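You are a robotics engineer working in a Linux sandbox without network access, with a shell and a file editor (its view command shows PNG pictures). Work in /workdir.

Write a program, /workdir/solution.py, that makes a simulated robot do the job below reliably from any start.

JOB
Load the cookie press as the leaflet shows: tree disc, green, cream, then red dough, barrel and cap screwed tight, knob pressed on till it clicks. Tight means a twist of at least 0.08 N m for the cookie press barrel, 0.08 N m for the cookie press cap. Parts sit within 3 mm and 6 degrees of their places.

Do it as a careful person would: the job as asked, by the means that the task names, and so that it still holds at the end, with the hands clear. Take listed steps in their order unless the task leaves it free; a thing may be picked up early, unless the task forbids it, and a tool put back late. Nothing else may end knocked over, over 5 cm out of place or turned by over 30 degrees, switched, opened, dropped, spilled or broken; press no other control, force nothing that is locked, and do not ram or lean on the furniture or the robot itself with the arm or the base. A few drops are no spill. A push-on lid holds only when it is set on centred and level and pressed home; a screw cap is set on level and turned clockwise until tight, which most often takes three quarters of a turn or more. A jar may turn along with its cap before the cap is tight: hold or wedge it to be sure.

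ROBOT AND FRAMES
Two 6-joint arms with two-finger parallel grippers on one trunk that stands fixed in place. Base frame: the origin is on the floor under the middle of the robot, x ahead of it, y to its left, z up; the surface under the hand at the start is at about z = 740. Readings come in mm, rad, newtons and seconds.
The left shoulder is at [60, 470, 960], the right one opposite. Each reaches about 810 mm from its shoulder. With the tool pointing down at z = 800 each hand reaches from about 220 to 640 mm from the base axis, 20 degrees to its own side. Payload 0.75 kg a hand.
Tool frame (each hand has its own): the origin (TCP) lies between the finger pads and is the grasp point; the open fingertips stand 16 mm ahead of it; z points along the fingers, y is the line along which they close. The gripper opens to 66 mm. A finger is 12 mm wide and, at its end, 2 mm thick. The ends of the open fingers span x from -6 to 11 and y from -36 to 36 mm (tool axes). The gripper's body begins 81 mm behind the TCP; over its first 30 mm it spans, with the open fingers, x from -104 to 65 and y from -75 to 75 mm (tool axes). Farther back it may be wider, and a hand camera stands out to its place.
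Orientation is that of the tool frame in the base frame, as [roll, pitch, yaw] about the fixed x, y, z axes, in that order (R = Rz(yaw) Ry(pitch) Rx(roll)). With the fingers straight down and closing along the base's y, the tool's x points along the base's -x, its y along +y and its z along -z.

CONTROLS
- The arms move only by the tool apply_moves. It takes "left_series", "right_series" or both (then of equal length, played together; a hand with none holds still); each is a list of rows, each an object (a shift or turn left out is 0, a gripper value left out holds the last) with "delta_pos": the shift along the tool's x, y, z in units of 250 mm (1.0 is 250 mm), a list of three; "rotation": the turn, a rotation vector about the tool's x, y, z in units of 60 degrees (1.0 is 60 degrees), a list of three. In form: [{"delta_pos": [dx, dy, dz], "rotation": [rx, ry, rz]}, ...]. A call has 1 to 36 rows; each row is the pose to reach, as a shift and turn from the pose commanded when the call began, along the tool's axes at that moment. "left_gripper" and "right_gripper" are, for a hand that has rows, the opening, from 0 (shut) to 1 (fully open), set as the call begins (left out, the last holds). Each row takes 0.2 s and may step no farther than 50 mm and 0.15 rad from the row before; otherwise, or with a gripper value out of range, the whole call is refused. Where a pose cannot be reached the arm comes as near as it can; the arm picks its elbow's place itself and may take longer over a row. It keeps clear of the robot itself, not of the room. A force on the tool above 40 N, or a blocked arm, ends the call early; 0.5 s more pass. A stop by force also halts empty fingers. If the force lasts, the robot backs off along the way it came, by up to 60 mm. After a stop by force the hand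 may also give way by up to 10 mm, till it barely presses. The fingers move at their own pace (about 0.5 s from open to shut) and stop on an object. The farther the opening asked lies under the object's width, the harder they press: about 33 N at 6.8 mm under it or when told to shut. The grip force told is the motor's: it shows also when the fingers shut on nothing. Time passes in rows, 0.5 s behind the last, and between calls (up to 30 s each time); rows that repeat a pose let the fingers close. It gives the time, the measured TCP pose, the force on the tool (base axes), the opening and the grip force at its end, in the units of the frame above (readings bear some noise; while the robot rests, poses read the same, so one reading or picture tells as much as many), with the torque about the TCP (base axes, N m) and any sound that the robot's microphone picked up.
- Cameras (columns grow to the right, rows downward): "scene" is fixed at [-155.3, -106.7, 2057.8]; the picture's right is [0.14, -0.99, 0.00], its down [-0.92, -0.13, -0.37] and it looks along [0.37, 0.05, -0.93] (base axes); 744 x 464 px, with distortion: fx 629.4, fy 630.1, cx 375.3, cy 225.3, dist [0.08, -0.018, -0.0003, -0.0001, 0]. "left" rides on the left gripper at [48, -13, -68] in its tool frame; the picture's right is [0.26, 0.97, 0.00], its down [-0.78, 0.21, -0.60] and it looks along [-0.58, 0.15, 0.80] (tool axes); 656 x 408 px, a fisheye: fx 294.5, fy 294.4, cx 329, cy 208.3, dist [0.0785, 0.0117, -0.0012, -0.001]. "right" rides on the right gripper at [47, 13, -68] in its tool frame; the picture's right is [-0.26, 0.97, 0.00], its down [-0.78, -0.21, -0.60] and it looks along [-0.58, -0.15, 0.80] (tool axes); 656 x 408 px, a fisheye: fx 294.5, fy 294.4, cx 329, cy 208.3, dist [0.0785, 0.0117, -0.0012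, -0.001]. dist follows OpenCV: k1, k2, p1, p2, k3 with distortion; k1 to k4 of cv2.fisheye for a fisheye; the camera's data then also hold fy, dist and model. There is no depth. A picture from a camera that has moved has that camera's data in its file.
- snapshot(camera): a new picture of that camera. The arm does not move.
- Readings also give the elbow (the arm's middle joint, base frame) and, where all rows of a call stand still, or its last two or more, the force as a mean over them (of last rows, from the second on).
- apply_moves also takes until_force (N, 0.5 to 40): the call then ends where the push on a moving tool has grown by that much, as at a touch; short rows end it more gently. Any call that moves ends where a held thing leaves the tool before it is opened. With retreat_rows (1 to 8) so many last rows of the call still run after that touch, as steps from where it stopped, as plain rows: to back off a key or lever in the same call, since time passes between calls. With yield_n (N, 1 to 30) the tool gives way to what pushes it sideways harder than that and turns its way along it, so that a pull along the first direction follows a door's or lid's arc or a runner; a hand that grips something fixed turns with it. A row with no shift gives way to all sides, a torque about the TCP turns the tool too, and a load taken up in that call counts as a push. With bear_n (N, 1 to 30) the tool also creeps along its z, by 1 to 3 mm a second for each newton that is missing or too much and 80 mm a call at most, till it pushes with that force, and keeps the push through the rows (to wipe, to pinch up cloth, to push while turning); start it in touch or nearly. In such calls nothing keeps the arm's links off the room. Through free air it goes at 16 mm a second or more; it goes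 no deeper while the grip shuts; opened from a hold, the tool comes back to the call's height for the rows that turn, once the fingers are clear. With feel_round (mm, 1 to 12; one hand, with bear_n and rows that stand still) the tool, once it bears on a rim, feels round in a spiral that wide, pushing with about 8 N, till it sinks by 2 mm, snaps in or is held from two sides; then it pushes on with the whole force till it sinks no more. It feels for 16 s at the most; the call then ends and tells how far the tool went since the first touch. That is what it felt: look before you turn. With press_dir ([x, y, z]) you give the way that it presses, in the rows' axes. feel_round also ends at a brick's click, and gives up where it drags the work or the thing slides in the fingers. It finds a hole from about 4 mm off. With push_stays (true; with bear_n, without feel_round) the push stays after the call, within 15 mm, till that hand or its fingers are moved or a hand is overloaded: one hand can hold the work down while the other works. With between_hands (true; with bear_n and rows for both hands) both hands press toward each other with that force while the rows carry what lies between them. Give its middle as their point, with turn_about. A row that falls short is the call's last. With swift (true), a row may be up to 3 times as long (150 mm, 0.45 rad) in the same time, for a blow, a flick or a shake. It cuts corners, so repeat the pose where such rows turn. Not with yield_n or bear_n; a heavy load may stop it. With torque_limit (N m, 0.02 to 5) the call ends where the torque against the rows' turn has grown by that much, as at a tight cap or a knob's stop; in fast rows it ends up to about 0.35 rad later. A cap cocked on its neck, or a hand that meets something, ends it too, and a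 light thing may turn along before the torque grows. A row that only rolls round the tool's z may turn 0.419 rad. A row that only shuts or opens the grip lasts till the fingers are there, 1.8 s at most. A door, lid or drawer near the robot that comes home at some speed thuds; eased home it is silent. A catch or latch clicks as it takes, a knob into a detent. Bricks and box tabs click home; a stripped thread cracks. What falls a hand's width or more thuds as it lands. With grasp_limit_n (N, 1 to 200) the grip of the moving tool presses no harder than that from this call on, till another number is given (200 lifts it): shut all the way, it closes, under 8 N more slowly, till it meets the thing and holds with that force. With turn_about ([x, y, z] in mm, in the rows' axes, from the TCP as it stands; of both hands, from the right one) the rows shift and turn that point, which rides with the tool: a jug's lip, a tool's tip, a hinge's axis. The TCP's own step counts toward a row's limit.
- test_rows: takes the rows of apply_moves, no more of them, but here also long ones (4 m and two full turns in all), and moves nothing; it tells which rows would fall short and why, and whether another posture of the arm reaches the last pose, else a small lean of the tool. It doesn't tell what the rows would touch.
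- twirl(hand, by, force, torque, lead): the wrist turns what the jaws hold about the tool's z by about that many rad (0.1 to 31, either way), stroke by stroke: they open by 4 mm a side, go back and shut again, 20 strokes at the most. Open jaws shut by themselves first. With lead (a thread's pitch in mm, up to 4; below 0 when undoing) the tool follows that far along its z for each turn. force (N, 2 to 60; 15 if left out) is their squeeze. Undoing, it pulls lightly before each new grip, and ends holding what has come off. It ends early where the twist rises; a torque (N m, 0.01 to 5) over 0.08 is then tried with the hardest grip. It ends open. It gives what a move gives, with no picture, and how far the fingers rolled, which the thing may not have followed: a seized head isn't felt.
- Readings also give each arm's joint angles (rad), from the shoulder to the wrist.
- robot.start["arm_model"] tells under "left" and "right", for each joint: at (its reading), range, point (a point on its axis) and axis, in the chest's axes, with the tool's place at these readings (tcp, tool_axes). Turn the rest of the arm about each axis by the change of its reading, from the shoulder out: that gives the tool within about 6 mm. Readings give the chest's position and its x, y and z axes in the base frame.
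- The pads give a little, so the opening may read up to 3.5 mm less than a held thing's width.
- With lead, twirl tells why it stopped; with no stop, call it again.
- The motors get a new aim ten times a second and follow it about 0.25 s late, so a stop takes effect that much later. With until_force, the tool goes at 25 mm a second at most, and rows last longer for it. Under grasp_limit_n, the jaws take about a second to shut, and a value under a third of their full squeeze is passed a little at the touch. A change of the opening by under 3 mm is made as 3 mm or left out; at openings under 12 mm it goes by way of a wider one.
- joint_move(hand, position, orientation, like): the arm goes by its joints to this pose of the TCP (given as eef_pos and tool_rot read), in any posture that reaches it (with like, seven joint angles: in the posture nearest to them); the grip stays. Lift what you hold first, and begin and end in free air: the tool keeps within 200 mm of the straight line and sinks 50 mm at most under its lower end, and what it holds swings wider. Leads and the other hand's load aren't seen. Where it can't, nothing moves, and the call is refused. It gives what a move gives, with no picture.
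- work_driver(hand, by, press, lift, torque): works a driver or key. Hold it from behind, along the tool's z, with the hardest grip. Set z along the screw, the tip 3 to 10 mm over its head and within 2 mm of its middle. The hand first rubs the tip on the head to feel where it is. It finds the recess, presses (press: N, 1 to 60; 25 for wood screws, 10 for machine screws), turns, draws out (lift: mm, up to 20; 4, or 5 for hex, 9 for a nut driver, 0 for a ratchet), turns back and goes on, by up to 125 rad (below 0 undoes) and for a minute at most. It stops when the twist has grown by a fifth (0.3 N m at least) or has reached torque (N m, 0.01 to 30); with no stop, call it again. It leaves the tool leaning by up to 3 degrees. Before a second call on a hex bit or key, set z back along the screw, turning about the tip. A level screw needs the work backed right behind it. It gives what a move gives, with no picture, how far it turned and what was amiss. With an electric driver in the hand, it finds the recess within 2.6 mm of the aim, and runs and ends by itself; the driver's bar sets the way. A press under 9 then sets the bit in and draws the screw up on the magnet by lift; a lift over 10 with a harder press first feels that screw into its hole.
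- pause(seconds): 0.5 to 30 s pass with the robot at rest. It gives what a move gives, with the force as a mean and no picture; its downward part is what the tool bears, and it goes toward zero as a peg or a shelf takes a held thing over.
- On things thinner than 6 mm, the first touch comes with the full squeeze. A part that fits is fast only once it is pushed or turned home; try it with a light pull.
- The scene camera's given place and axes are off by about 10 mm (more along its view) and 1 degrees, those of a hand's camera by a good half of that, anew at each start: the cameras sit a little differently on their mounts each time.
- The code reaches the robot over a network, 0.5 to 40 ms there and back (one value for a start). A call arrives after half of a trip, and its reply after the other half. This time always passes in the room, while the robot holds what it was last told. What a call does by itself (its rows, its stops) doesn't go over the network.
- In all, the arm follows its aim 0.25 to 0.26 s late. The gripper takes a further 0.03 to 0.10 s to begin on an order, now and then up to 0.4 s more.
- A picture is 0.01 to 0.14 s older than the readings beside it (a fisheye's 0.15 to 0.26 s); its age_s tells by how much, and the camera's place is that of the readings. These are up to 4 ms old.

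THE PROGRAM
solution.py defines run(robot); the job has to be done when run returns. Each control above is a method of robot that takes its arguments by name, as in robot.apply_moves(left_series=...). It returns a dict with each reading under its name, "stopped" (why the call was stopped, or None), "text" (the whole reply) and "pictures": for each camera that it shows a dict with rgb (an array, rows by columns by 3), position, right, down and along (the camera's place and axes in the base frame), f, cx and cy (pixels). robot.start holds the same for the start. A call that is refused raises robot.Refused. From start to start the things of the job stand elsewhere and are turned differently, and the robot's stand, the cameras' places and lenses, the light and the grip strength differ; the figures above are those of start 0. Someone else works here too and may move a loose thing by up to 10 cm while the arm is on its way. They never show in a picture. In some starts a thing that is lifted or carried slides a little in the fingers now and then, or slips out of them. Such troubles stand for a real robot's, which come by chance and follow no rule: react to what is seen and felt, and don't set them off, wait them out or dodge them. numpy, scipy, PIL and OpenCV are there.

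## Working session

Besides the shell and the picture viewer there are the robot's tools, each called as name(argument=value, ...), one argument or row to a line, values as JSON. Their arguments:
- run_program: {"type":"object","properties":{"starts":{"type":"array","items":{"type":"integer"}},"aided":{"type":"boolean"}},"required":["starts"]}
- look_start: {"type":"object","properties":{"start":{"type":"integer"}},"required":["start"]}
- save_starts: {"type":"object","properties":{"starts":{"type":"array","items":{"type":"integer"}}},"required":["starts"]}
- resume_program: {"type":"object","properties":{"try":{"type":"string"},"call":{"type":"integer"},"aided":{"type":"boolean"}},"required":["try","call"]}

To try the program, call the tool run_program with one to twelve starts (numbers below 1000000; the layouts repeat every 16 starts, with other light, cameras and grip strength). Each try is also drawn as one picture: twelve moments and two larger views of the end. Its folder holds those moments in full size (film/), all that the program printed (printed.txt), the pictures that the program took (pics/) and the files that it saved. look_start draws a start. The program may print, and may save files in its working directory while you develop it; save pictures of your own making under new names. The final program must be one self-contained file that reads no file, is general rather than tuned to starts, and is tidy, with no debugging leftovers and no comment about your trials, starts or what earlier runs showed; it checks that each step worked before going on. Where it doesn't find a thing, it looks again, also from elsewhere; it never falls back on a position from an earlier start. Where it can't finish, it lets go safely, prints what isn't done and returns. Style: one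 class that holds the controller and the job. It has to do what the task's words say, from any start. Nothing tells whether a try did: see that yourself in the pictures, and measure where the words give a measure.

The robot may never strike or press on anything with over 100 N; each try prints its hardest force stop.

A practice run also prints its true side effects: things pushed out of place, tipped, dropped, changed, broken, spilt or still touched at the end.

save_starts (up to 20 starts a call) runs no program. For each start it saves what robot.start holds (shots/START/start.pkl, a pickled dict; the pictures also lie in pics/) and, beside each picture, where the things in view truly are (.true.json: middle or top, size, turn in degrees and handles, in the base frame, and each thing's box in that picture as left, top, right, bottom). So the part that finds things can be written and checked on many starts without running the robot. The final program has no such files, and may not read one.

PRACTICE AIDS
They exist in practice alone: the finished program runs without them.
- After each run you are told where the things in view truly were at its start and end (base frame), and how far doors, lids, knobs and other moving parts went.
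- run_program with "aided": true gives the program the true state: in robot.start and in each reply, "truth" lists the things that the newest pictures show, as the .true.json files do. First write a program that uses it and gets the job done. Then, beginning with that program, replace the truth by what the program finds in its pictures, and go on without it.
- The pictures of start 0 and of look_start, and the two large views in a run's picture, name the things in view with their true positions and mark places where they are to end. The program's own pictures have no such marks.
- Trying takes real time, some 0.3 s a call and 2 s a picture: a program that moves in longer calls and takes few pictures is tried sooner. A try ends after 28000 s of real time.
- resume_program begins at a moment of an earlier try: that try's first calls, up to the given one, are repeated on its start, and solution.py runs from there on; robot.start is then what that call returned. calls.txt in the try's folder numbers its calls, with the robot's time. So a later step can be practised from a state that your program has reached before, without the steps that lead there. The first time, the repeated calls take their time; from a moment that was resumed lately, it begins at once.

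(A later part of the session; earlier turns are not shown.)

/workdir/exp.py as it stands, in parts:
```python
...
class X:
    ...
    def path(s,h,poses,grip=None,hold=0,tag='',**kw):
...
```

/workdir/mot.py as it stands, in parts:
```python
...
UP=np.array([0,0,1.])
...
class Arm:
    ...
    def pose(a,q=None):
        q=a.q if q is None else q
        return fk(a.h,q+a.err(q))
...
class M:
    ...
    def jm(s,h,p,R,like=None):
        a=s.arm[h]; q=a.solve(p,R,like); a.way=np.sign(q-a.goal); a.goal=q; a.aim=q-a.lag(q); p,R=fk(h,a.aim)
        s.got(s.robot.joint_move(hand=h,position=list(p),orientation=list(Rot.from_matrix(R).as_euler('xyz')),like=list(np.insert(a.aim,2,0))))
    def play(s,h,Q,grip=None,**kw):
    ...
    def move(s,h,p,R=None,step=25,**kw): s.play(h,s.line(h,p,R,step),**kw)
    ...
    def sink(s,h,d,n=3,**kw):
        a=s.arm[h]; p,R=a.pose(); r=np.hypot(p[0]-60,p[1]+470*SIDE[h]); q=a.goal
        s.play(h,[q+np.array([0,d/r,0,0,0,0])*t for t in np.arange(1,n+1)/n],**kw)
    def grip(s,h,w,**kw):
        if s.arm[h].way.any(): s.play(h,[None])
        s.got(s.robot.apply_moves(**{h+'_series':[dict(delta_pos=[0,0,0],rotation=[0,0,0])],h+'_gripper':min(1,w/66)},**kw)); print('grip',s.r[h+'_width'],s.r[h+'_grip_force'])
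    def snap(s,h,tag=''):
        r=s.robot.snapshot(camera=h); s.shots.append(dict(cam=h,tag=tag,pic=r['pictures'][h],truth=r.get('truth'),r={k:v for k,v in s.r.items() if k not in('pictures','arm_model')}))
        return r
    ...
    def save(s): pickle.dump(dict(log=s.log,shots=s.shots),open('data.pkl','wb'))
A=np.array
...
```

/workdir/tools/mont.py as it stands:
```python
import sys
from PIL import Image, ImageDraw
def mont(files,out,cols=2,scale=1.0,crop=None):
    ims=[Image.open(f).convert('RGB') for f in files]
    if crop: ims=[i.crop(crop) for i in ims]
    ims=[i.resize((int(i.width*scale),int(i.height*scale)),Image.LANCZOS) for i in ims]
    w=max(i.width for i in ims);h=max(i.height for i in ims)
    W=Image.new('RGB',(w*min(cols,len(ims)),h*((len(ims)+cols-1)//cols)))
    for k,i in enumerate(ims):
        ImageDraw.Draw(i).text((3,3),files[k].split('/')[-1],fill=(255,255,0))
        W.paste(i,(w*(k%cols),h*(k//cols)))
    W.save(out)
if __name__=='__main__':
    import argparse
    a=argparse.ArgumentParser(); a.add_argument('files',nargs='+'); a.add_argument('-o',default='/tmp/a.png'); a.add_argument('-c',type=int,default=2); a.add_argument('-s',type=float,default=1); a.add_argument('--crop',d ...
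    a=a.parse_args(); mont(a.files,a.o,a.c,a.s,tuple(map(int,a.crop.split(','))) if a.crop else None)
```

resume_program(
  try="025_start16",
  call=383,
  aided=true,
)

```text
start 16: the program ran to its end; ended at 604 s after 62 calls; force stops 0; side effects: press knob is still touched; picture: runs/034_start16/film.png
truly, at the start (base frame, mm): cookie press foot middle [456.0, 66.0, 764.0], turned 44.0 degrees; tree disc middle [284.0, 237.0, 761.0], turned -50.0 degrees; chilled green dough middle [286.0, -287.0, 764.0], turned 69.0 degrees; chilled cream dough middle [223.0, -379.0, 764.0], turned 76.0 degrees; chilled red dough middle [367.0, -135.0, 764.0], turned -33.0 degrees; cookie press plunger middle [502.0, -222.0, 800.0], turned -163.0 degrees; cookie press barrel middle [499.0, 208.0, 772.0], turned 123.0 degrees; cookie press cap middle [447.0, -356.0, 763.0], turned 107.0 degrees; cookie press knob middle [405.0, 321.0, 764.0], turned -21.0 degrees; flower disc middle [285.0, 152.0, 761.0], turned -50.0 degrees; blue work board middle [356.0, -7.0, 750.0], turned -90.0 degrees; star disc middle [283.0, 322.0, 761.0], turned -50.0 degrees; cookie press leaflet middle [685.0, 18.0, 873.0], turned -89.0 degrees
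truly, at the end (base frame, mm): cookie press foot middle [400.0, -166.0, 764.0], turned 137.0 degrees; chilled green dough middle [400.0, -164.0, 778.0], turned -74.0 degrees; chilled cream dough middle [400.0, -165.0, 806.0], turned -53.0 degrees; chilled red dough middle [401.0, -165.0, 834.0], turned 174.0 degrees; cookie press plunger middle [401.0, -165.0, 898.0], turned 63.0 degrees; cookie press barrel middle [400.0, -166.0, 827.0], turned 106.0 degrees; cookie press cap middle [400.0, -166.0, 890.0], turned -15.0 degrees; cookie press knob middle [401.0, -164.0, 952.0], turned 179.0 degrees; blue work board middle [356.0, -7.0, 750.0], turned -90.0 degrees; cookie press leaflet middle [685.0, 18.0, 873.0], turned -89.0 degrees
grip 52.4 27.0
carry (' cap', 293, -59, 902, -15, 1, 888) p [293.8 -57.3 907.9] F [-0.1, 2.2, -10.6] Tz 0.02 lag5 -1   
grip 66.0 0.0
 ('nger', 401, -165, 898, 63, 0, 848) p [ 404.6 -165.  1014.2] F [0.2, 0.0, -5.1] Tz -0.02 lag5 1   
grip 37.0 27.1
grip 37.0 26.9
lifted ('knob', 408, 322, 806, -21, 0, 792) p [407.6 320.8 817.5] F [-0.2, 0.4, -6.6] Tz -0.05 lag5 -9   
grip 66.0 0.0
 ('knob', 301, -4, 764, -60, 0, 750) p [299.7   0.8 816.2] F [-0.3, -0.6, -6.1] Tz -0.02 lag5 0   
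 ('knob', 301, -4, 764, -60, 0, 750) p [299.4   2.4 820.7] F [2.1, 3.1, 3.8] Tz 0.03 lag5 -1   
grip 38.5 26.4
 ('knob', 398, -162, 978, 179, 1, 963) p [ 400.8 -165.9  992.3] F [-2.3, -2.7, -2.0] Tz -0.03 lag5 -4   
 ('knob', 398, -161, 979, 179, 1, 964) p [ 400.8 -165.2  992.8] F [1.0, 0.4, -1.0] Tz 0.0 lag5 -2   
 ('knob', 399, -161, 980, 179, 1, 965) p [ 401.4 -164.7  994.4] F [-3.5, -2.3, -3.0] Tz -0.02 lag5 -1   
tip [ 4.8 -0.  28.7]
aim [ 0.3 -0.6] [-0.1 -0.1]
hover ('nger', 401, -165, 898, 63, 0, 848) ('knob', 401, -165, 966, 179, 0, 951) p [ 403.4 -169.2  979.9] F [1.3, 0.8, 0.6] Tz 0.02 lag5 1   
in ('nger', 401, -165, 898, 63, 0, 848) ('knob', 401, -165, 952, 179, 2, 936) p [ 403.7 -168.5  965.8] F [-7.0, -5.5, -0.7] Tz -0.01 lag5 1   
pre {'foot': (400, -166, 764, 0), 'red': (401, -165, 834, 0), 'plunger': (401, -165, 898, 0), 'knob': (401, -165, 952, 2)} [ 403.8 -168.4  965.8] [327.4 -28.6 920.9] 66.0
pre {'foot': (400, -166, 764, 0), 'red': (401, -165, 834, 0), 'plunger': (401, -165, 898, 0), 'knob': (401, -164, 952, 2)} [ 403.8 -168.4  965.8] [ 367.7 -107.3  922.3] 66.0
pre {'foot': (400, -166, 764, 0), 'red': (401, -165, 834, 0), 'plunger': (401, -165, 898, 0), 'knob': (401, -164, 952, 2)} [ 403.8 -168.3  965.7] [ 385.4 -133.2  922. ] 66.0
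at {'foot': (400, -166, 764, 0), 'red': (401, -165, 834, 0), 'plunger': (401, -165, 898, 0), 'knob': (401, -164, 952, 2)} [ 403.9 -168.2  965.6] [ 397.6 -160.3  925.4] 66.0
```

```bash
cd /workdir; tail -3 runs/034_start16/calls.txt; python3 tools/mont.py $(ls runs/034_start16/pics/*left.png | tail -4) $(ls runs/034_start16/pics/*right.png | tail -2) -s 1 -c 2
```

```text
443 603.8 s apply_moves
444 603.8 s snapshot
445 603.8 s snapshot
```

View /tmp/a.png

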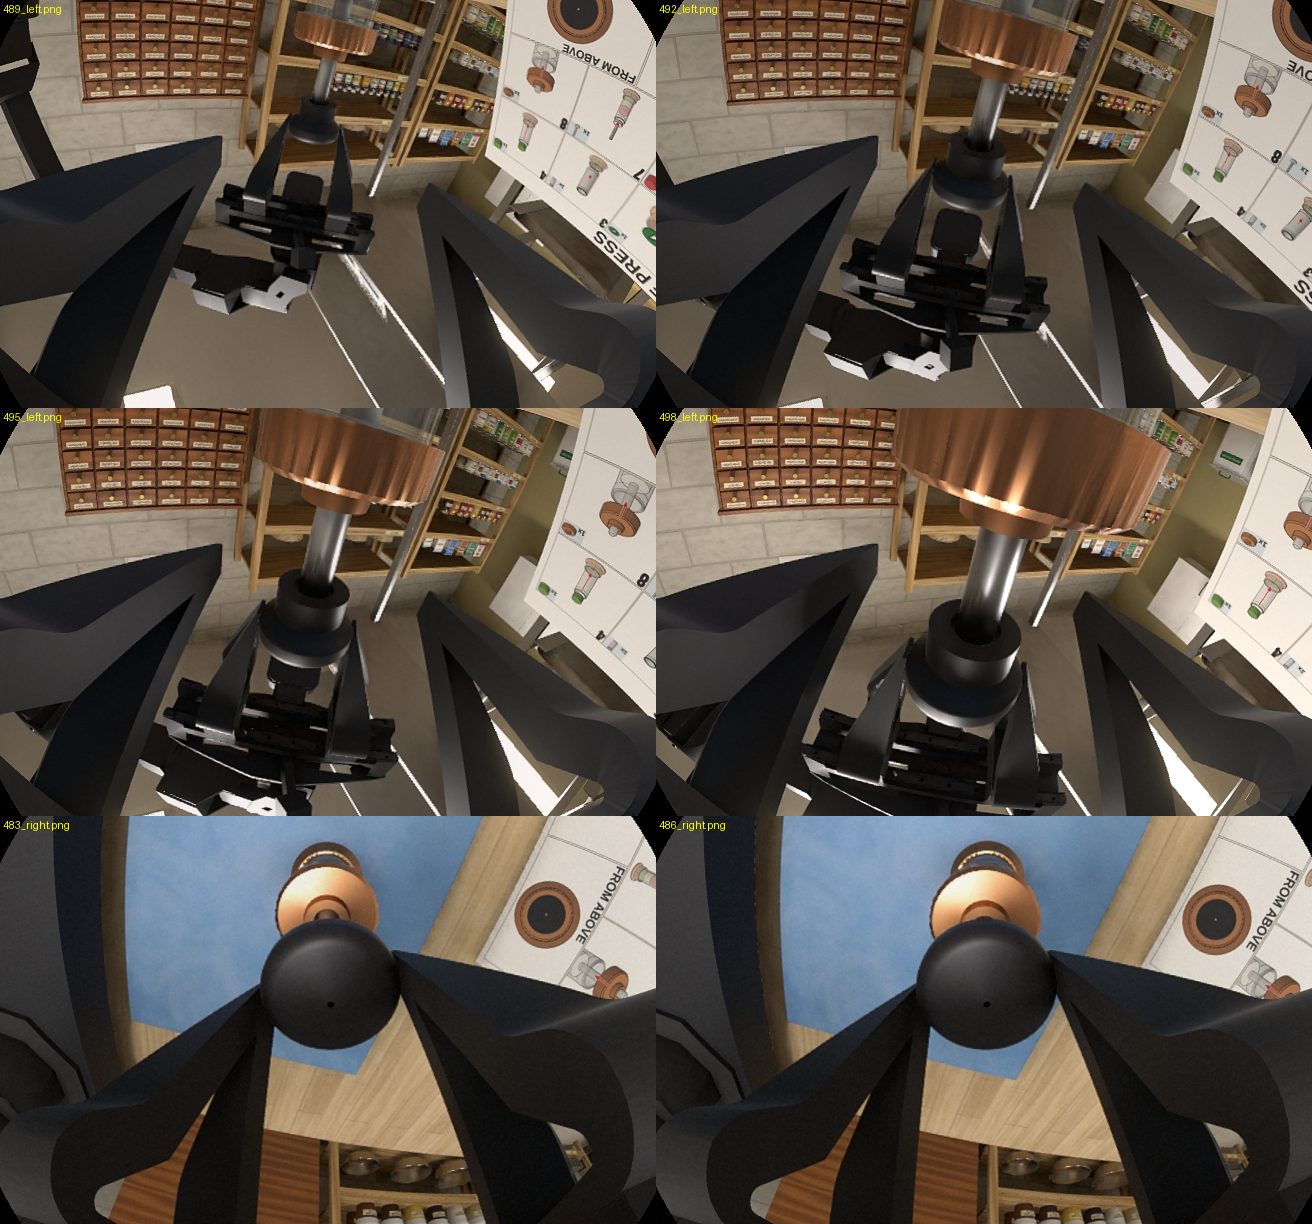

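```bash
cd /workdir; cat > solution.py <<'E'
import sys; sys.path.insert(0,'/workdir')
from mot import *
def tr(m,tag):
    r=m.robot.snapshot(camera='scene'); T=r['truth']+m.snap('left',tag)['truth']; o={}
    for t in T:
        for n in ('knob','plunger','red','foot'):
            if n in t['name']: o[n]=(*map(int,t['centre']),t['tilt'])
    print(tag,*[(k,*o.get(k,())) for k in ('knob','plunger','red','foot')],m.arm['right'].pose()[0],m.arm['left'].pose()[0],m.r['left_width'])
def run(robot):
    m=M(robot); L=m.arm['left']; a=m.arm['right']
    try:
        p,R=L.pose(); m.jm('left',p,R); p1,R1=a.pose(); m.jm('right',p1,R1); tr(m,'s')
        m.grip('left',17); tr(m,'17')
        for k in range(4): m.sink('left',4); tr(m,'sink')
        m.grip('left',0,grasp_limit_n=200); tr(m,'shut')
        a.way=A([0,1,1,0,0,0.])
        for f in range(4,40,4):
            a.push=f; m.play('right',[a.goal]*3); tr(m,'push%d'%f)
            if 'heard' in m.r['text'] or m.r['stopped']: break
        a.push=0; m.play('right',[None]); tr(m,'rel'); m.grip('left',17); m.move('left',p,R); m.grip('left',66); tr(m,'open'); m.move('left',p-R[:,2]*100);  m.grip('right',66); m.move('right',p1+UP*50); tr(m,'end')
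    finally: m.save()
E
```

```text
(no output)
```

resume_program(
  try="034_start16",
  call=443,
  aided=true,
)

```text
start 16: the program ran to its end; ended at 627 s after 53 calls; force stops 0; side effects: none; picture: runs/035_start16/film.png
truly, at the start (base frame, mm): cookie press foot middle [456.0, 66.0, 764.0], turned 44.0 degrees; tree disc middle [284.0, 237.0, 761.0], turned -50.0 degrees; chilled green dough middle [286.0, -287.0, 764.0], turned 69.0 degrees; chilled cream dough middle [223.0, -379.0, 764.0], turned 76.0 degrees; chilled red dough middle [367.0, -135.0, 764.0], turned -33.0 degrees; cookie press plunger middle [502.0, -222.0, 800.0], turned -163.0 degrees; cookie press barrel middle [499.0, 208.0, 772.0], turned 123.0 degrees; cookie press cap middle [447.0, -356.0, 763.0], turned 107.0 degrees; cookie press knob middle [405.0, 321.0, 764.0], turned -21.0 degrees; flower disc middle [285.0, 152.0, 761.0], turned -50.0 degrees; blue work board middle [356.0, -7.0, 750.0], turned -90.0 degrees; star disc middle [283.0, 322.0, 761.0], turned -50.0 degrees; cookie press leaflet middle [685.0, 18.0, 873.0], turned -89.0 degrees
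truly, at the end (base frame, mm): cookie press foot middle [400.0, -166.0, 764.0], turned 137.0 degrees; chilled green dough middle [400.0, -164.0, 778.0], turned -74.0 degrees; chilled cream dough middle [399.0, -165.0, 806.0], turned -53.0 degrees; chilled red dough middle [400.0, -165.0, 834.0], turned 174.0 degrees; cookie press plunger middle [400.0, -166.0, 898.0], turned 62.0 degrees; cookie press barrel middle [400.0, -166.0, 827.0], turned 106.0 degrees; cookie press cap middle [400.0, -166.0, 890.0], turned -15.0 degrees; cookie press knob middle [400.0, -166.0, 950.0], turned 178.0 degrees; blue work board middle [356.0, -7.0, 750.0], turned -90.0 degrees; flower disc middle [285.0, 152.0, 761.0], turned -50.0 degrees; cookie press leaflet middle [685.0, 18.0, 873.0], turned -89.0 degrees; star disc middle [284.0, 322.0, 761.0], turned -50.0 degrees
7.3 -159.7  922.3] 66.0
grip 17.4 0.1
17 ('knob', 401, -164, 952, 2) ('plunger', 401, -165, 898, 0) ('red', 401, -165, 834, 0) ('foot', 400, -166, 764, 0) [ 404.1 -167.9  965.7] [ 397.8 -159.4  923. ] 17.4
sink ('knob', 401, -164, 952, 2) ('plunger', 401, -165, 898, 1) ('red', 400, -165, 834, 0) ('foot', 400, -166, 764, 0) [ 404.1 -167.9  965.7] [ 398.  -159.5  923.1] 17.4
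sink ('knob', 402, -164, 952, 2) ('plunger', 401, -165, 898, 1) ('red', 400, -165, 834, 0) ('foot', 400, -166, 764, 0) [ 404.3 -167.8  965.8] [ 397.9 -159.3  920.5] 17.4
sink ('knob', 402, -164, 952, 2) ('plunger', 401, -165, 898, 1) ('red', 400, -165, 834, 0) ('foot', 400, -166, 764, 0) [ 404.3 -167.7  965.8] [ 397.6 -159.3  916.3] 17.4
sink ('knob', 402, -164, 952, 2) ('plunger', 401, -165, 898, 1) ('red', 400, -165, 834, 0) ('foot', 400, -166, 764, 0) [ 404.4 -167.7  965.7] [ 397.7 -159.1  914. ] 17.4
grip 10.6 26.7
shut ('knob', 402, -164, 952, 2) ('plunger', 401, -165, 898, 1) ('red', 401, -165, 834, 0) ('foot', 400, -166, 764, 0) [ 404.4 -167.7  965.7] [ 397.5 -159.2  913.6] 10.6
push4 ('knob', 401, -164, 950, 2) ('plunger', 401, -165, 896, 1) ('red', 400, -165, 833, 0) ('foot', 400, -166, 764, 0) [ 404.1 -167.9  963.9] [ 397.2 -159.3  911.9] 10.4
push8 ('knob', 401, -165, 948, 2) ('plunger', 400, -165, 895, 0) ('red', 400, -165, 832, 0) ('foot', 400, -166, 764, 0) [ 403.4 -168.4  962.7] [ 396.6 -159.5  910.8] 10.4
push12 ('knob', 400, -165, 947, 2) ('plunger', 400, -165, 894, 0) ('red', 400, -165, 831, 0) ('foot', 400, -166, 764, 0) [ 403.  -168.6  961. ] [ 396.5 -159.3  909.6] 10.4
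push16 ('knob', 400, -165, 947, 2) ('plunger', 400, -165, 894, 0) ('red', 400, -165, 831, 0) ('foot', 400, -166, 764, 0) [ 402.8 -168.5  960.6] [ 396.3 -159.5  909.5] 10.4
HEARD 619.1 heard: snap
push20 ('knob', 400, -165, 946, 2) ('plunger', 400, -165, 894, 0) ('red', 400, -165, 831, 0) ('foot', 400, -166, 764, 0) [ 402.8 -168.2  960. ] [ 396.3 -159.5  909.3] 10.4
rel ('knob', 401, -165, 947, 2) ('plunger', 400, -165, 894, 1) ('red', 400, -165, 831, 0) ('foot', 400, -166, 764, 0) [ 403.3 -168.3  960.4] [ 396.7 -159.3  909.8] 10.4
grip 17.5 0.1
grip 66.0 0.1
open ('knob', 402, -164, 950, 1) ('plunger', 401, -165, 898, 1) ('red', 400, -165, 834, 1) ('foot', 400, -166, 764, 0) [ 404.3 -167.8  964. ] [ 396.7 -160.1  921. ] 66.0
grip 65.5 0.1
end ('knob', 400, -166, 950, 0) ('plunger', 400, -166, 898, 0) ('red', 400, -165, 834, 0) ('foot', 400, -166, 764, 0) [ 403.4 -167.2 1012.8] [350.5 -70.9 923. ] 66.0
```

```bash
cd /workdir; cat /tmp/f2.py; echo -------; cat /tmp/ba.py; echo ------; cat /tmp/u.py; ls /tmp/*.py
```

```text
import sys; sys.path.insert(0,'/workdir')
import pickle,glob; from kin import *; from vis import *
from scipy.optimize import least_squares
from scipy.sparse import lil_matrix
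np.set_printoptions(precision=2,suppress=True,linewidth=200)
D=pickle.load(open('runs/005_start16/data.pkl','rb'))
def tcam(pic,r,h):
    c=Cam(pic); p,R=pose(r,h); c.R=R.T@c.R; c.t=R.T@(c.t-p); return c
views=[];keys=[]
for s in D['shots']:
    if s['tag']=='finger' and s['r'][s['cam']+'_width']>5:
        views.append((tcam(s['pic'],s['r'],s['cam']),s['r'][s['cam']+'_width'],(16,s['cam'])))
for st in [0,1,2,3,4,5,6,7,8,9,10,11,12,13,14,15,18,29,30,31,47]:
    d=pickle.load(open(f'shots/{st}/start.pkl','rb'))
    for h in SIDE: views.append((tcam(d['pictures'][h],d,h),d[h+'_width'],(st,h)))
keys=sorted(set(v[2] for v in views))
# geometry: A top outer tip, K knee, A2 tip top inner, B tip bottom, C bottom inner far
g0=np.array([11,1.72,14,20.3,20.5,-31,11,.3,14,2.1,0,13.5,-13.8,4.2,-31])
def segs(g): A,K,A2,B,C=g.reshape(5,3); return [(K,A,np.linspace(.2,.95,16)),(A2,B,np.linspace(.2,.8,5)),(B,C,np.linspace(.05,.9,16))]
def pts(g,w):
    P=[];T=[]
    for sg in (-1,1):
        for a,b,t in segs(g):
            p=a+(b-a)*t[:,None]; p=p+[0,w/2,0]; P.append(p*[1,sg,1]); T.append(np.tile((b-a)*[1,sg,1],(len(t),1))/np.linalg.norm(b-a)*(sg))
    return np.vstack(P),np.vstack(T)
def proj(c,x,P): return c.pix((P-c.t-x[:3])@(rotv(x[3:]*1e-2)@c.R))
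X={k:np.zeros(6) for k in keys}; g=g0.copy()
# coarse
for c,w,k in views:
    if w<60: continue
    P,T=pts(g,w); best=None
    gr=c.sm.max(2)
    for dz in np.arange(-5,16,2.):
      for dx in np.arange(-9,9.1,1.):
        for dy in np.arange(-9,9.1,1.):
            x=np.array([dx,dy,-dz+5,0,0,0]); uv=proj(c,x,P); t=proj(c,x,P+T*.1)-uv; t/=np.linalg.norm(t,axis=1)[:,None]; n=np.c_[-t[:,1],t[:,0]]
            a=c.sample((uv+n*3)[None],gr)[0]; b=c.sample((uv-n*3)[None],gr)[0]
            sc=abs(np.clip(np.log((b+15)/(a+15)),-1,1).sum())
            if best is None or sc>best[0]: best=(sc,x)
    X[k]=best[1]
    if k[0]==16: print(k,best)
for it,L in enumerate([5,4,3,3,2,2,2]):
    M=[]
    for c,w,k in views:
        P,T=pts(g,w); uv=proj(c,X[k],P); t=proj(c,X[k],P+T*.1)-uv; t/=np.linalg.norm(t,axis=1)[:,None]; n=np.c_[-t[:,1],t[:,0]]
        o,st=edges(c,uv,n,L); ok=c.inside(uv)&(st>8); M.append((uv+n*o[:,None],n,ok))
    def res(v):
        g=v[:15]; r=[]
        for (c,w,k),(m,n,ok) in zip(views,M):
            i=keys.index(k); r.append((((proj(c,v[15+6*i:21+6*i],pts(g,w)[0])-m)*n).sum(1)*ok)/0.4)
        r.append((v[15:].reshape(-1,6)/[3,3,4,.6,.6,.6]).ravel()*0.5); r.append((g-g0)/10); r.append([(g[2]-g[8])/.1,(g[0]-g[6])/.1,(g[5]+31)/.1,(g[14]+31)/.1])
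        return np.concatenate(r)
    v=np.r_[g,np.concatenate([X[k] for k in keys])]
    for _ in range(3):
        r=res(v); J=np.zeros((len(r),len(v)))
        for j in range(15): e=np.zeros(len(v)); e[j]=1e-4; J[:,j]=(res(v+e)-r)/1e-4
        n0=len(M[0][2]); own=np.r_[np.repeat([keys.index(k) for _,_,k in views],n0),np.repeat(np.arange(len(keys)),6)]
        for j in range(6):
            e=np.zeros(len(v)); e[15+j::6]=1e-4; d=(res(v+e)-r)/1e-4; J[np.arange(len(own)),15+6*own+j]=d[:len(own)]
        W=1/(1+(r/1.5)**2); W[len(views)*n0:]=1
        v=v-np.linalg.solve(J.T@(J*W[:,None]),J.T@(W*r))
    g=v[:15]; X={k:v[15+6*i:21+6*i] for i,k in enumerate(keys)}
    print(it,np.median(np.abs(r[:len(views)*n0])),g)
A=np.array([X[k] for k in keys]); print(A.mean(0),A.std(0)); print([int(m[2].sum()) for m in M]); print(np.abs(r[:len(views)*n0]).reshape(len(views),-1).mean(1)); print(A[[k[0]==16 for k in keys]])
for h in SIDE:
    B=np.array([v[0].t+X[v[2]][:3] for v in views if v[2][1]==h]); G=np.array([v[0].t for v in views if v[2][1]==h]);print(h,B.mean(0),B.std(0),G.mean(0),G.std(0),np.corrcoef(B[:,1],G[:,1])[0,1])
sheet([draw(c,[proj(c,X[k],pts(g,w)[0])],2,(100,90,560,408)) for c,w,k in [views[i] for i in (0,3,5,12,15,20)]],'/tmp/a.png',3,size=(690,477))
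pickle.dump((g,X),open('fing.pkl','wb'))
np.set_printoptions(precision=1)
Rr=r[:len(views)*n0].reshape(len(views),-1)*0.4
for i in (0,1,3,4,7,8,11,12,13): print(i,Rr[i][::2])
-------
import sys; sys.path.insert(0,'/workdir')
import pickle,json; from kin import *; from shapes import *
np.set_printoptions(precision=2,suppress=True,linewidth=200)
V,OB=pickle.load(open('views.pkl','rb'))
def prof(n,v):
    if n=='foot': R,r,zf,z2,ri,zl,rh,rc,H=v; return [(rh,0),(R,0),(R,zf),(r,z2),(r,H),(rc,H),(ri,H-2),(ri,zl),(rh,zl)]
    if n=='cap': R,z,rb,rh,H=v; return [(23.5,0),(R,0),(R,z),(rb,z),(rb,H),(rh,H),(rh,15),(23.5,15)]
    if n=='dough': R,c,H=v; return [(0,0),(R-c,0),(R,c),(R,H-c),(R-c,H),(0,H)]
    if n=='disc': R,H=v; return [(0,0),(R,0),(R,H),(0,H)]
    if n=='knob': rn,z1,R,z2,z3,r4,z4,r5,z5=v; return [(0,0),(rn,0),(rn,z1),(17,z1),(R,z2),(R,z3),(r4,z4),(r5,z5),(0,z5)]
    if n=='plunger': R,z,r,z2,rt,H=v; return [(0,0),(R,0),(R,z),(r,z),(r,z2),(rt,H),(0,H)]
S0=dict(foot=[34,26.5,3,10,23.5,10,18,25,28],cap=[27.5,18,11,6.5,26],dough=[18.2,1.5,28],disc=[23,3],knob=[13,15,20,18,25,18.5,28,15,29],plunger=[19.2,10,6,98,4.5,100])
SG=dict(foot=[.3,2,2,3,2,3,2,2,.3],cap=[.3,2,2,2,.3],dough=[.3,1,.3],disc=[.3,.3],knob=[2,2,.3,2,2,2,1,2,.3],plunger=[.3,2,1,2,2,.3])
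names=list(S0); idx={};x0=[];sg=[]
def add(k,v,s): idx[k]=slice(len(x0),len(x0)+len(v)); x0.extend(v); sg.extend(np.broadcast_to(s,len(v)))
for n in names: add(n,S0[n],SG[n])
for k,(n,p) in enumerate(OB): add(k,p,[.3,.3,.1])
MODE=sys.argv[1] if len(sys.argv)>1 else ''
for h in SIDE:
    add(h+'mount',[0]*6,[1.5,1,1.5,.01,.01,.01]); add(h+'off',[0]*6,.05); add(h+'base',[0]*6,[3,3,3,.01,.01,.01] if 'b' in MODE else 1e-6); add(h+'sag',[0]*3,.02 if 's' in MODE else 1e-6); add(h+'tool',[0]*5,[3,3,3,.03,.03] if 't' in MODE else 1e-6); add(h+'f',[0],.01 if 'f' in MODE else 1e-6)
ng=len(x0)
for i,v in enumerate(V): add(('v',i),[0]*6,[.005,.005,.005,.005,.005,.005])
x0=np.array(x0,float); sg=np.array(sg,float); x=x0.copy()
def campose(x,i):
    v=V[i];h=v['h']; q=v['q']; p,R,J=fk(h,q,True); S=np.array([60,-470*SIDE[h],960.])
    lev=np.array([np.hypot(*(p-S)[:2])/400,np.sin(q[1]+q[2])+0.4*np.hypot(*R[:2,2]),J[2,4]/200]); s=x[idx[h+'sag']]*lev
    q=q+x[idx[h+'off']]+x[idx[('v',i)]]+[0,s[0],s[1],0,s[2],0]; p,R=fk(h,q); b=x[idx[h+'base']]; B=rotv(b[3:]); p=S+B@(p-S)+b[:3]; R=B@R
    t=x[idx[h+'tool']]; p=p+R@t[:3]; R=R@rotv([t[3],t[4],0])
    m=x[idx[h+'mount']]; return R@rotv(m[3:])@v['Rc'],p+R@(v['tc']+m[:3])
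def setc(x,i): c=V[i]['c']; c.R,c.t=campose(x,i); c.f=np.array([294.5,294.4])*(1+x[idx[V[i]['h']+'f']]); return c
for it,L in enumerate([3,3,3,2,2,2]):
    for n in names: SH[n]=Shape(prof(n,x[idx[n]]),SH[n].crease)
    H=np.diag(1/sg**2); gr=(x-x0)/sg**2; tot=[]
    for i,v in enumerate(V):
        c=v['c'] if it==0 or (it==1 and False) else setc(x,i); G=[]
        if it==0 and v['med']>0.6: continue
        for k,(n,_) in enumerate(OB):
            pos=x[idx[k]]
            if (c.R.T@(pos-c.t))[2]<20: continue
            o=SH[n].outline(c.t-pos,step=3); P,T=SH[n].points(o); uv,nn=normals(c,P+pos,T); ok=c.inside(uv); ok[ok]=~v['m'][uv[ok,1].astype(int),uv[ok,0].astype(int)]
            if ok.sum()<8: continue
            of,st=edges(c,uv[ok],nn[ok],L); G.append((k,n,o[ok],uv[ok]+nn[ok]*of[:,None],nn[ok],st>4))
        def f(x):
            c=setc(x,i); return np.concatenate([((c.project(SH[n].points(o,np.array(prof(n,x[idx[n]])))[0]+x[idx[k]])-m)*nn).sum(1)*w for k,n,o,m,nn,w in G])
        r=f(x); cols=np.concatenate([np.arange(len(x))[idx[k]] for k in set([g[0] for g in G]+[g[1] for g in G])|{('v',i)}|{v['h']+a for a in('mount','off','base','sag','tool','f')}])
        J=np.array([(f(x+np.eye(len(x))[j]*1e-5)-r)/1e-5 for j in cols]).T; W=np.ones(len(r)) if it==0 else 1/(1+(r/.6)**2)
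        H[np.ix_(cols,cols)]+=J.T@(J*W[:,None]); gr[cols]+=J.T@(W*r); tot.append(np.median(abs(r)))
    x-=np.linalg.solve(H,gr); print(it,np.mean(tot),np.max(tot))
for k in idx:
    if isinstance(k,str): print(k,x[idx[k]]*(1000 if k[-3:] in('off','sag') or k[-1]=='f' else np.array([1,1,1,1000,1000,1000])[:len(x[idx[k]])] if k[-4:] in('base','tool','ount') else 1))
for h in SIDE:
    A=np.array([x[idx[('v',i)]] for i,v in enumerate(V) if v['h']==h])*1000; print(h,'slack',A.std(0)); 
    if 'v' in MODE: print(np.c_[A,[v['q'] for v in V if v['h']==h]][::2])
for i in range(len(V)): setc(x,i)
pickle.dump((V,OB,x,idx,SH),open('ba.pkl','wb'))
------
import sys; sys.path.insert(0,'/workdir')
from mot import *; from vis import *
V,OB,x,idx,SH=pickle.load(open('ba.pkl','rb'))
def cam(s):
    h=s['cam']; a=Arm(h,s['r']); v=[v for v in V if v['h']==h][0]; m=x[idx[h+'mount']]; p,R=a.pose(); c=Cam(s['pic']); c.R,c.t=R@rotv(m[3:])@v['Rc'],p+R@(v['tc']+m[:3]); return c
if __name__=='__main__':
    D=pickle.load(open('runs/020_start16/data.pkl','rb')); ims=[]
    az=np.radians(33); c0=np.array([499,208,772.7]); b=np.array([np.cos(az),np.sin(az),0])
    for s in D['shots']:
        c=cam(s); e=c.t-c0; e-=b*(e@b); e/=np.linalg.norm(e); n=np.cross(b,e)
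        t=np.arange(-75,75,.1)[None,:,None]; a=np.linspace(-1,1,110)[:,None,None]
        im=c.sample(c.project(c0+b*t+22.4*(e*np.cos(a)+n*np.sin(a))),c.rgb); im=np.clip((im-im.mean((0,1)))*3+128,0,255).astype(np.uint8).copy()
        for k in range(0,1500,50): im[:6 if k%100 else 12,k]=255
        ims.append(im)
    sheet(ims,'/tmp/a.png',1)
/tmp/am.py
/tmp/an.py
/tmp/ba.py
/tmp/c.py
/tmp/f.py
/tmp/f2.py
/tmp/o.py
/tmp/sl.py
/tmp/tab.py
/tmp/tab2.py
/tmp/u.py
/tmp/z.py
```

```bash
cd /workdir; python3 - <<'E'
import json,glob,numpy as np
for s in range(16):
    T={}
    for f in glob.glob(f'shots/{s}/pics/*.true.json'):
        d=json.load(open(f)); d=d if isinstance(d,list) else d.get('things',d)
        for t in d: T[t['name']]=t
    o=[]
    for k in ['board','leaflet','foot','barrel','green','cream','red d','plunger','cap','knob']:
        t=[v for n,v in T.items() if k in n]
        if not t: o.append(k+':?'); continue
        t=t[0]; c=t['centre']; x=f"{k[:3]} {c[0]:.0f},{c[1]:.0f}"
        if k in('barrel','leaflet'): x+=f"@{t['yaw']:.0f}"
        if k not in('barrel',) and t['tilt']>2: x+=f"T{t['tilt']}z{c[2]:.0f}"
        o.append(x)
    print(s,' | '.join(o))
E
```

```text
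0 boa 356,-7 | leaflet:? | foo 456,66 | bar 499,208@123 | gre 286,-287 | cre 223,-379 | red 367,-135 | plu 502,-222 | cap 447,-356 | kno 405,321
1 boa 455,-100 | leaflet:? | foo 541,-127 | bar 579,38@-143 | gre 489,-477 | cre 448,-218 | red 362,-213 | plu 511,-226 | cap 552,-341 | kno 577,189
2 boa 400,67 | lea 738,69@-79 | foo 488,27 | bar 534,161@-122 | gre 430,-345T26z760 | cre 433,-201 | red 239,-252 | plu 513,231 | cap 540,-262 | kno 402,398
3 boa 455,100 | lea 772,113@-90 | foo 359,119 | bar 599,142@-145 | gre 550,-268 | cre 439,-207 | red 419,-46 | plu 573,20 | cap 575,-50 | kno 556,465
4 boa 451,-85 | leaflet:? | foo 427,-113 | bar 507,120@-95 | gre 305,-104 | cre 442,-358 | red 460,-294 | plu 532,-282 | cap 575,-126 | kno 544,256
5 boa 496,-39 | leaflet:? | foo 575,32 | bar 576,136@-136 | gre 379,-116 | cre 447,-387 | red 509,-166 | plu 613,-213 | cap 570,-290 | kno 565,299
6 boa 549,14 | leaflet:? | foo 556,-15 | bar 668,265@-1 | gre 396,-372 | cre 577,-272 | red 452,-105 | plu 611,-184 | cap 608,-339 | kno 625,351
7 boa 405,-20 | leaflet:? | foo 343,-5 | bar 547,265@58 | gre 386,-258 | cre 252,-285 | red 326,-360 | plu 473,-334 | cap 488,-262 | kno 497,357
8 boa 409,-97 | lea 707,-135@-86 | foo 332,-131 | bar 568,166@64 | gre 262,-471 | cre 453,-469 | red 421,-190 | plu 558,-182 | cap 515,-274 | kno 513,248
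9 boa 443,-77 | leaflet:? | foo 447,-76 | bar 585,-54@-172 | gre 311,-67 | cre 423,-228 | red 485,-357 | plu 511,-263 | cap 560,-348 | kno 550,233
10 boa 498,140 | leaflet:? | foo 589,210 | bar 639,444@148 | gre 398,-252 | cre 339,-22 | red 455,-87 | plu 631,67 | cap 559,-181 | kno 573,430
11 boa 355,0 | lea 662,54@-87 | foo 333,47 | bar 499,69@160 | gre 344,-299 | cre 236,-2 | red 340,-90 | plu 419,-351 | cap 494,-77 | kno 470,356
12 boa 355,-50 | lea 662,-56@-86 | foo 340,-17 | bar 485,-20@67 | gre 377,-244 | cre 222,-334 | red 341,-409 | plu 480,-122 | cap 504,-388 | kno 383,274
13 boa 402,55 | leaflet:? | foo 362,20 | bar 550,98@-24 | gre 267,-125 | cre 321,-330 | red 402,-355T31z760 | plu 466,212 | cap 468,-252 | kno 522,378
14 boa 452,-6 | leaflet:? | foo 401,-5 | bar 547,242@-136 | gre 479,-221 | cre 417,-180 | red 276,-167T28z760 | plu 602,4 | cap 576,-315 | kno 578,332
15 boa 405,50 | lea 719,78@-85 | foo 394,41 | bar 525,206@-156 | gre 283,82 | cre 376,-65 | red 210,-142T90z758 | plu 517,85 | cap 490,-67 | kno 535,360
```

```bash
cd /workdir; df -h . | tail -1; du -sh runs; ls runs/007_start2/pics | grep png | tr '\n' ' '; f=""; for s in 2 6 11 15; do l=($(ls runs/007_start$s/pics/*left.png)); r=($(ls runs/007_start$s/pics/*right.png)); f="$f ${l[3]} ${r[4]}"; done; python3 tools/mont.py $f -s 1 -c 2
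```

```text
/dev/vda        252G  3.0G   79G   4% /
766M	runs
000_left.png 000_right.png 000_scene.png 006_left.png 009_left.png 012_left.png 016_left.png 019_left.png 023_left.png 027_left.png 032_right.png 035_right.png 038_right.png 042_right.png 045_right.png 049_right.png 053_right.png 
```

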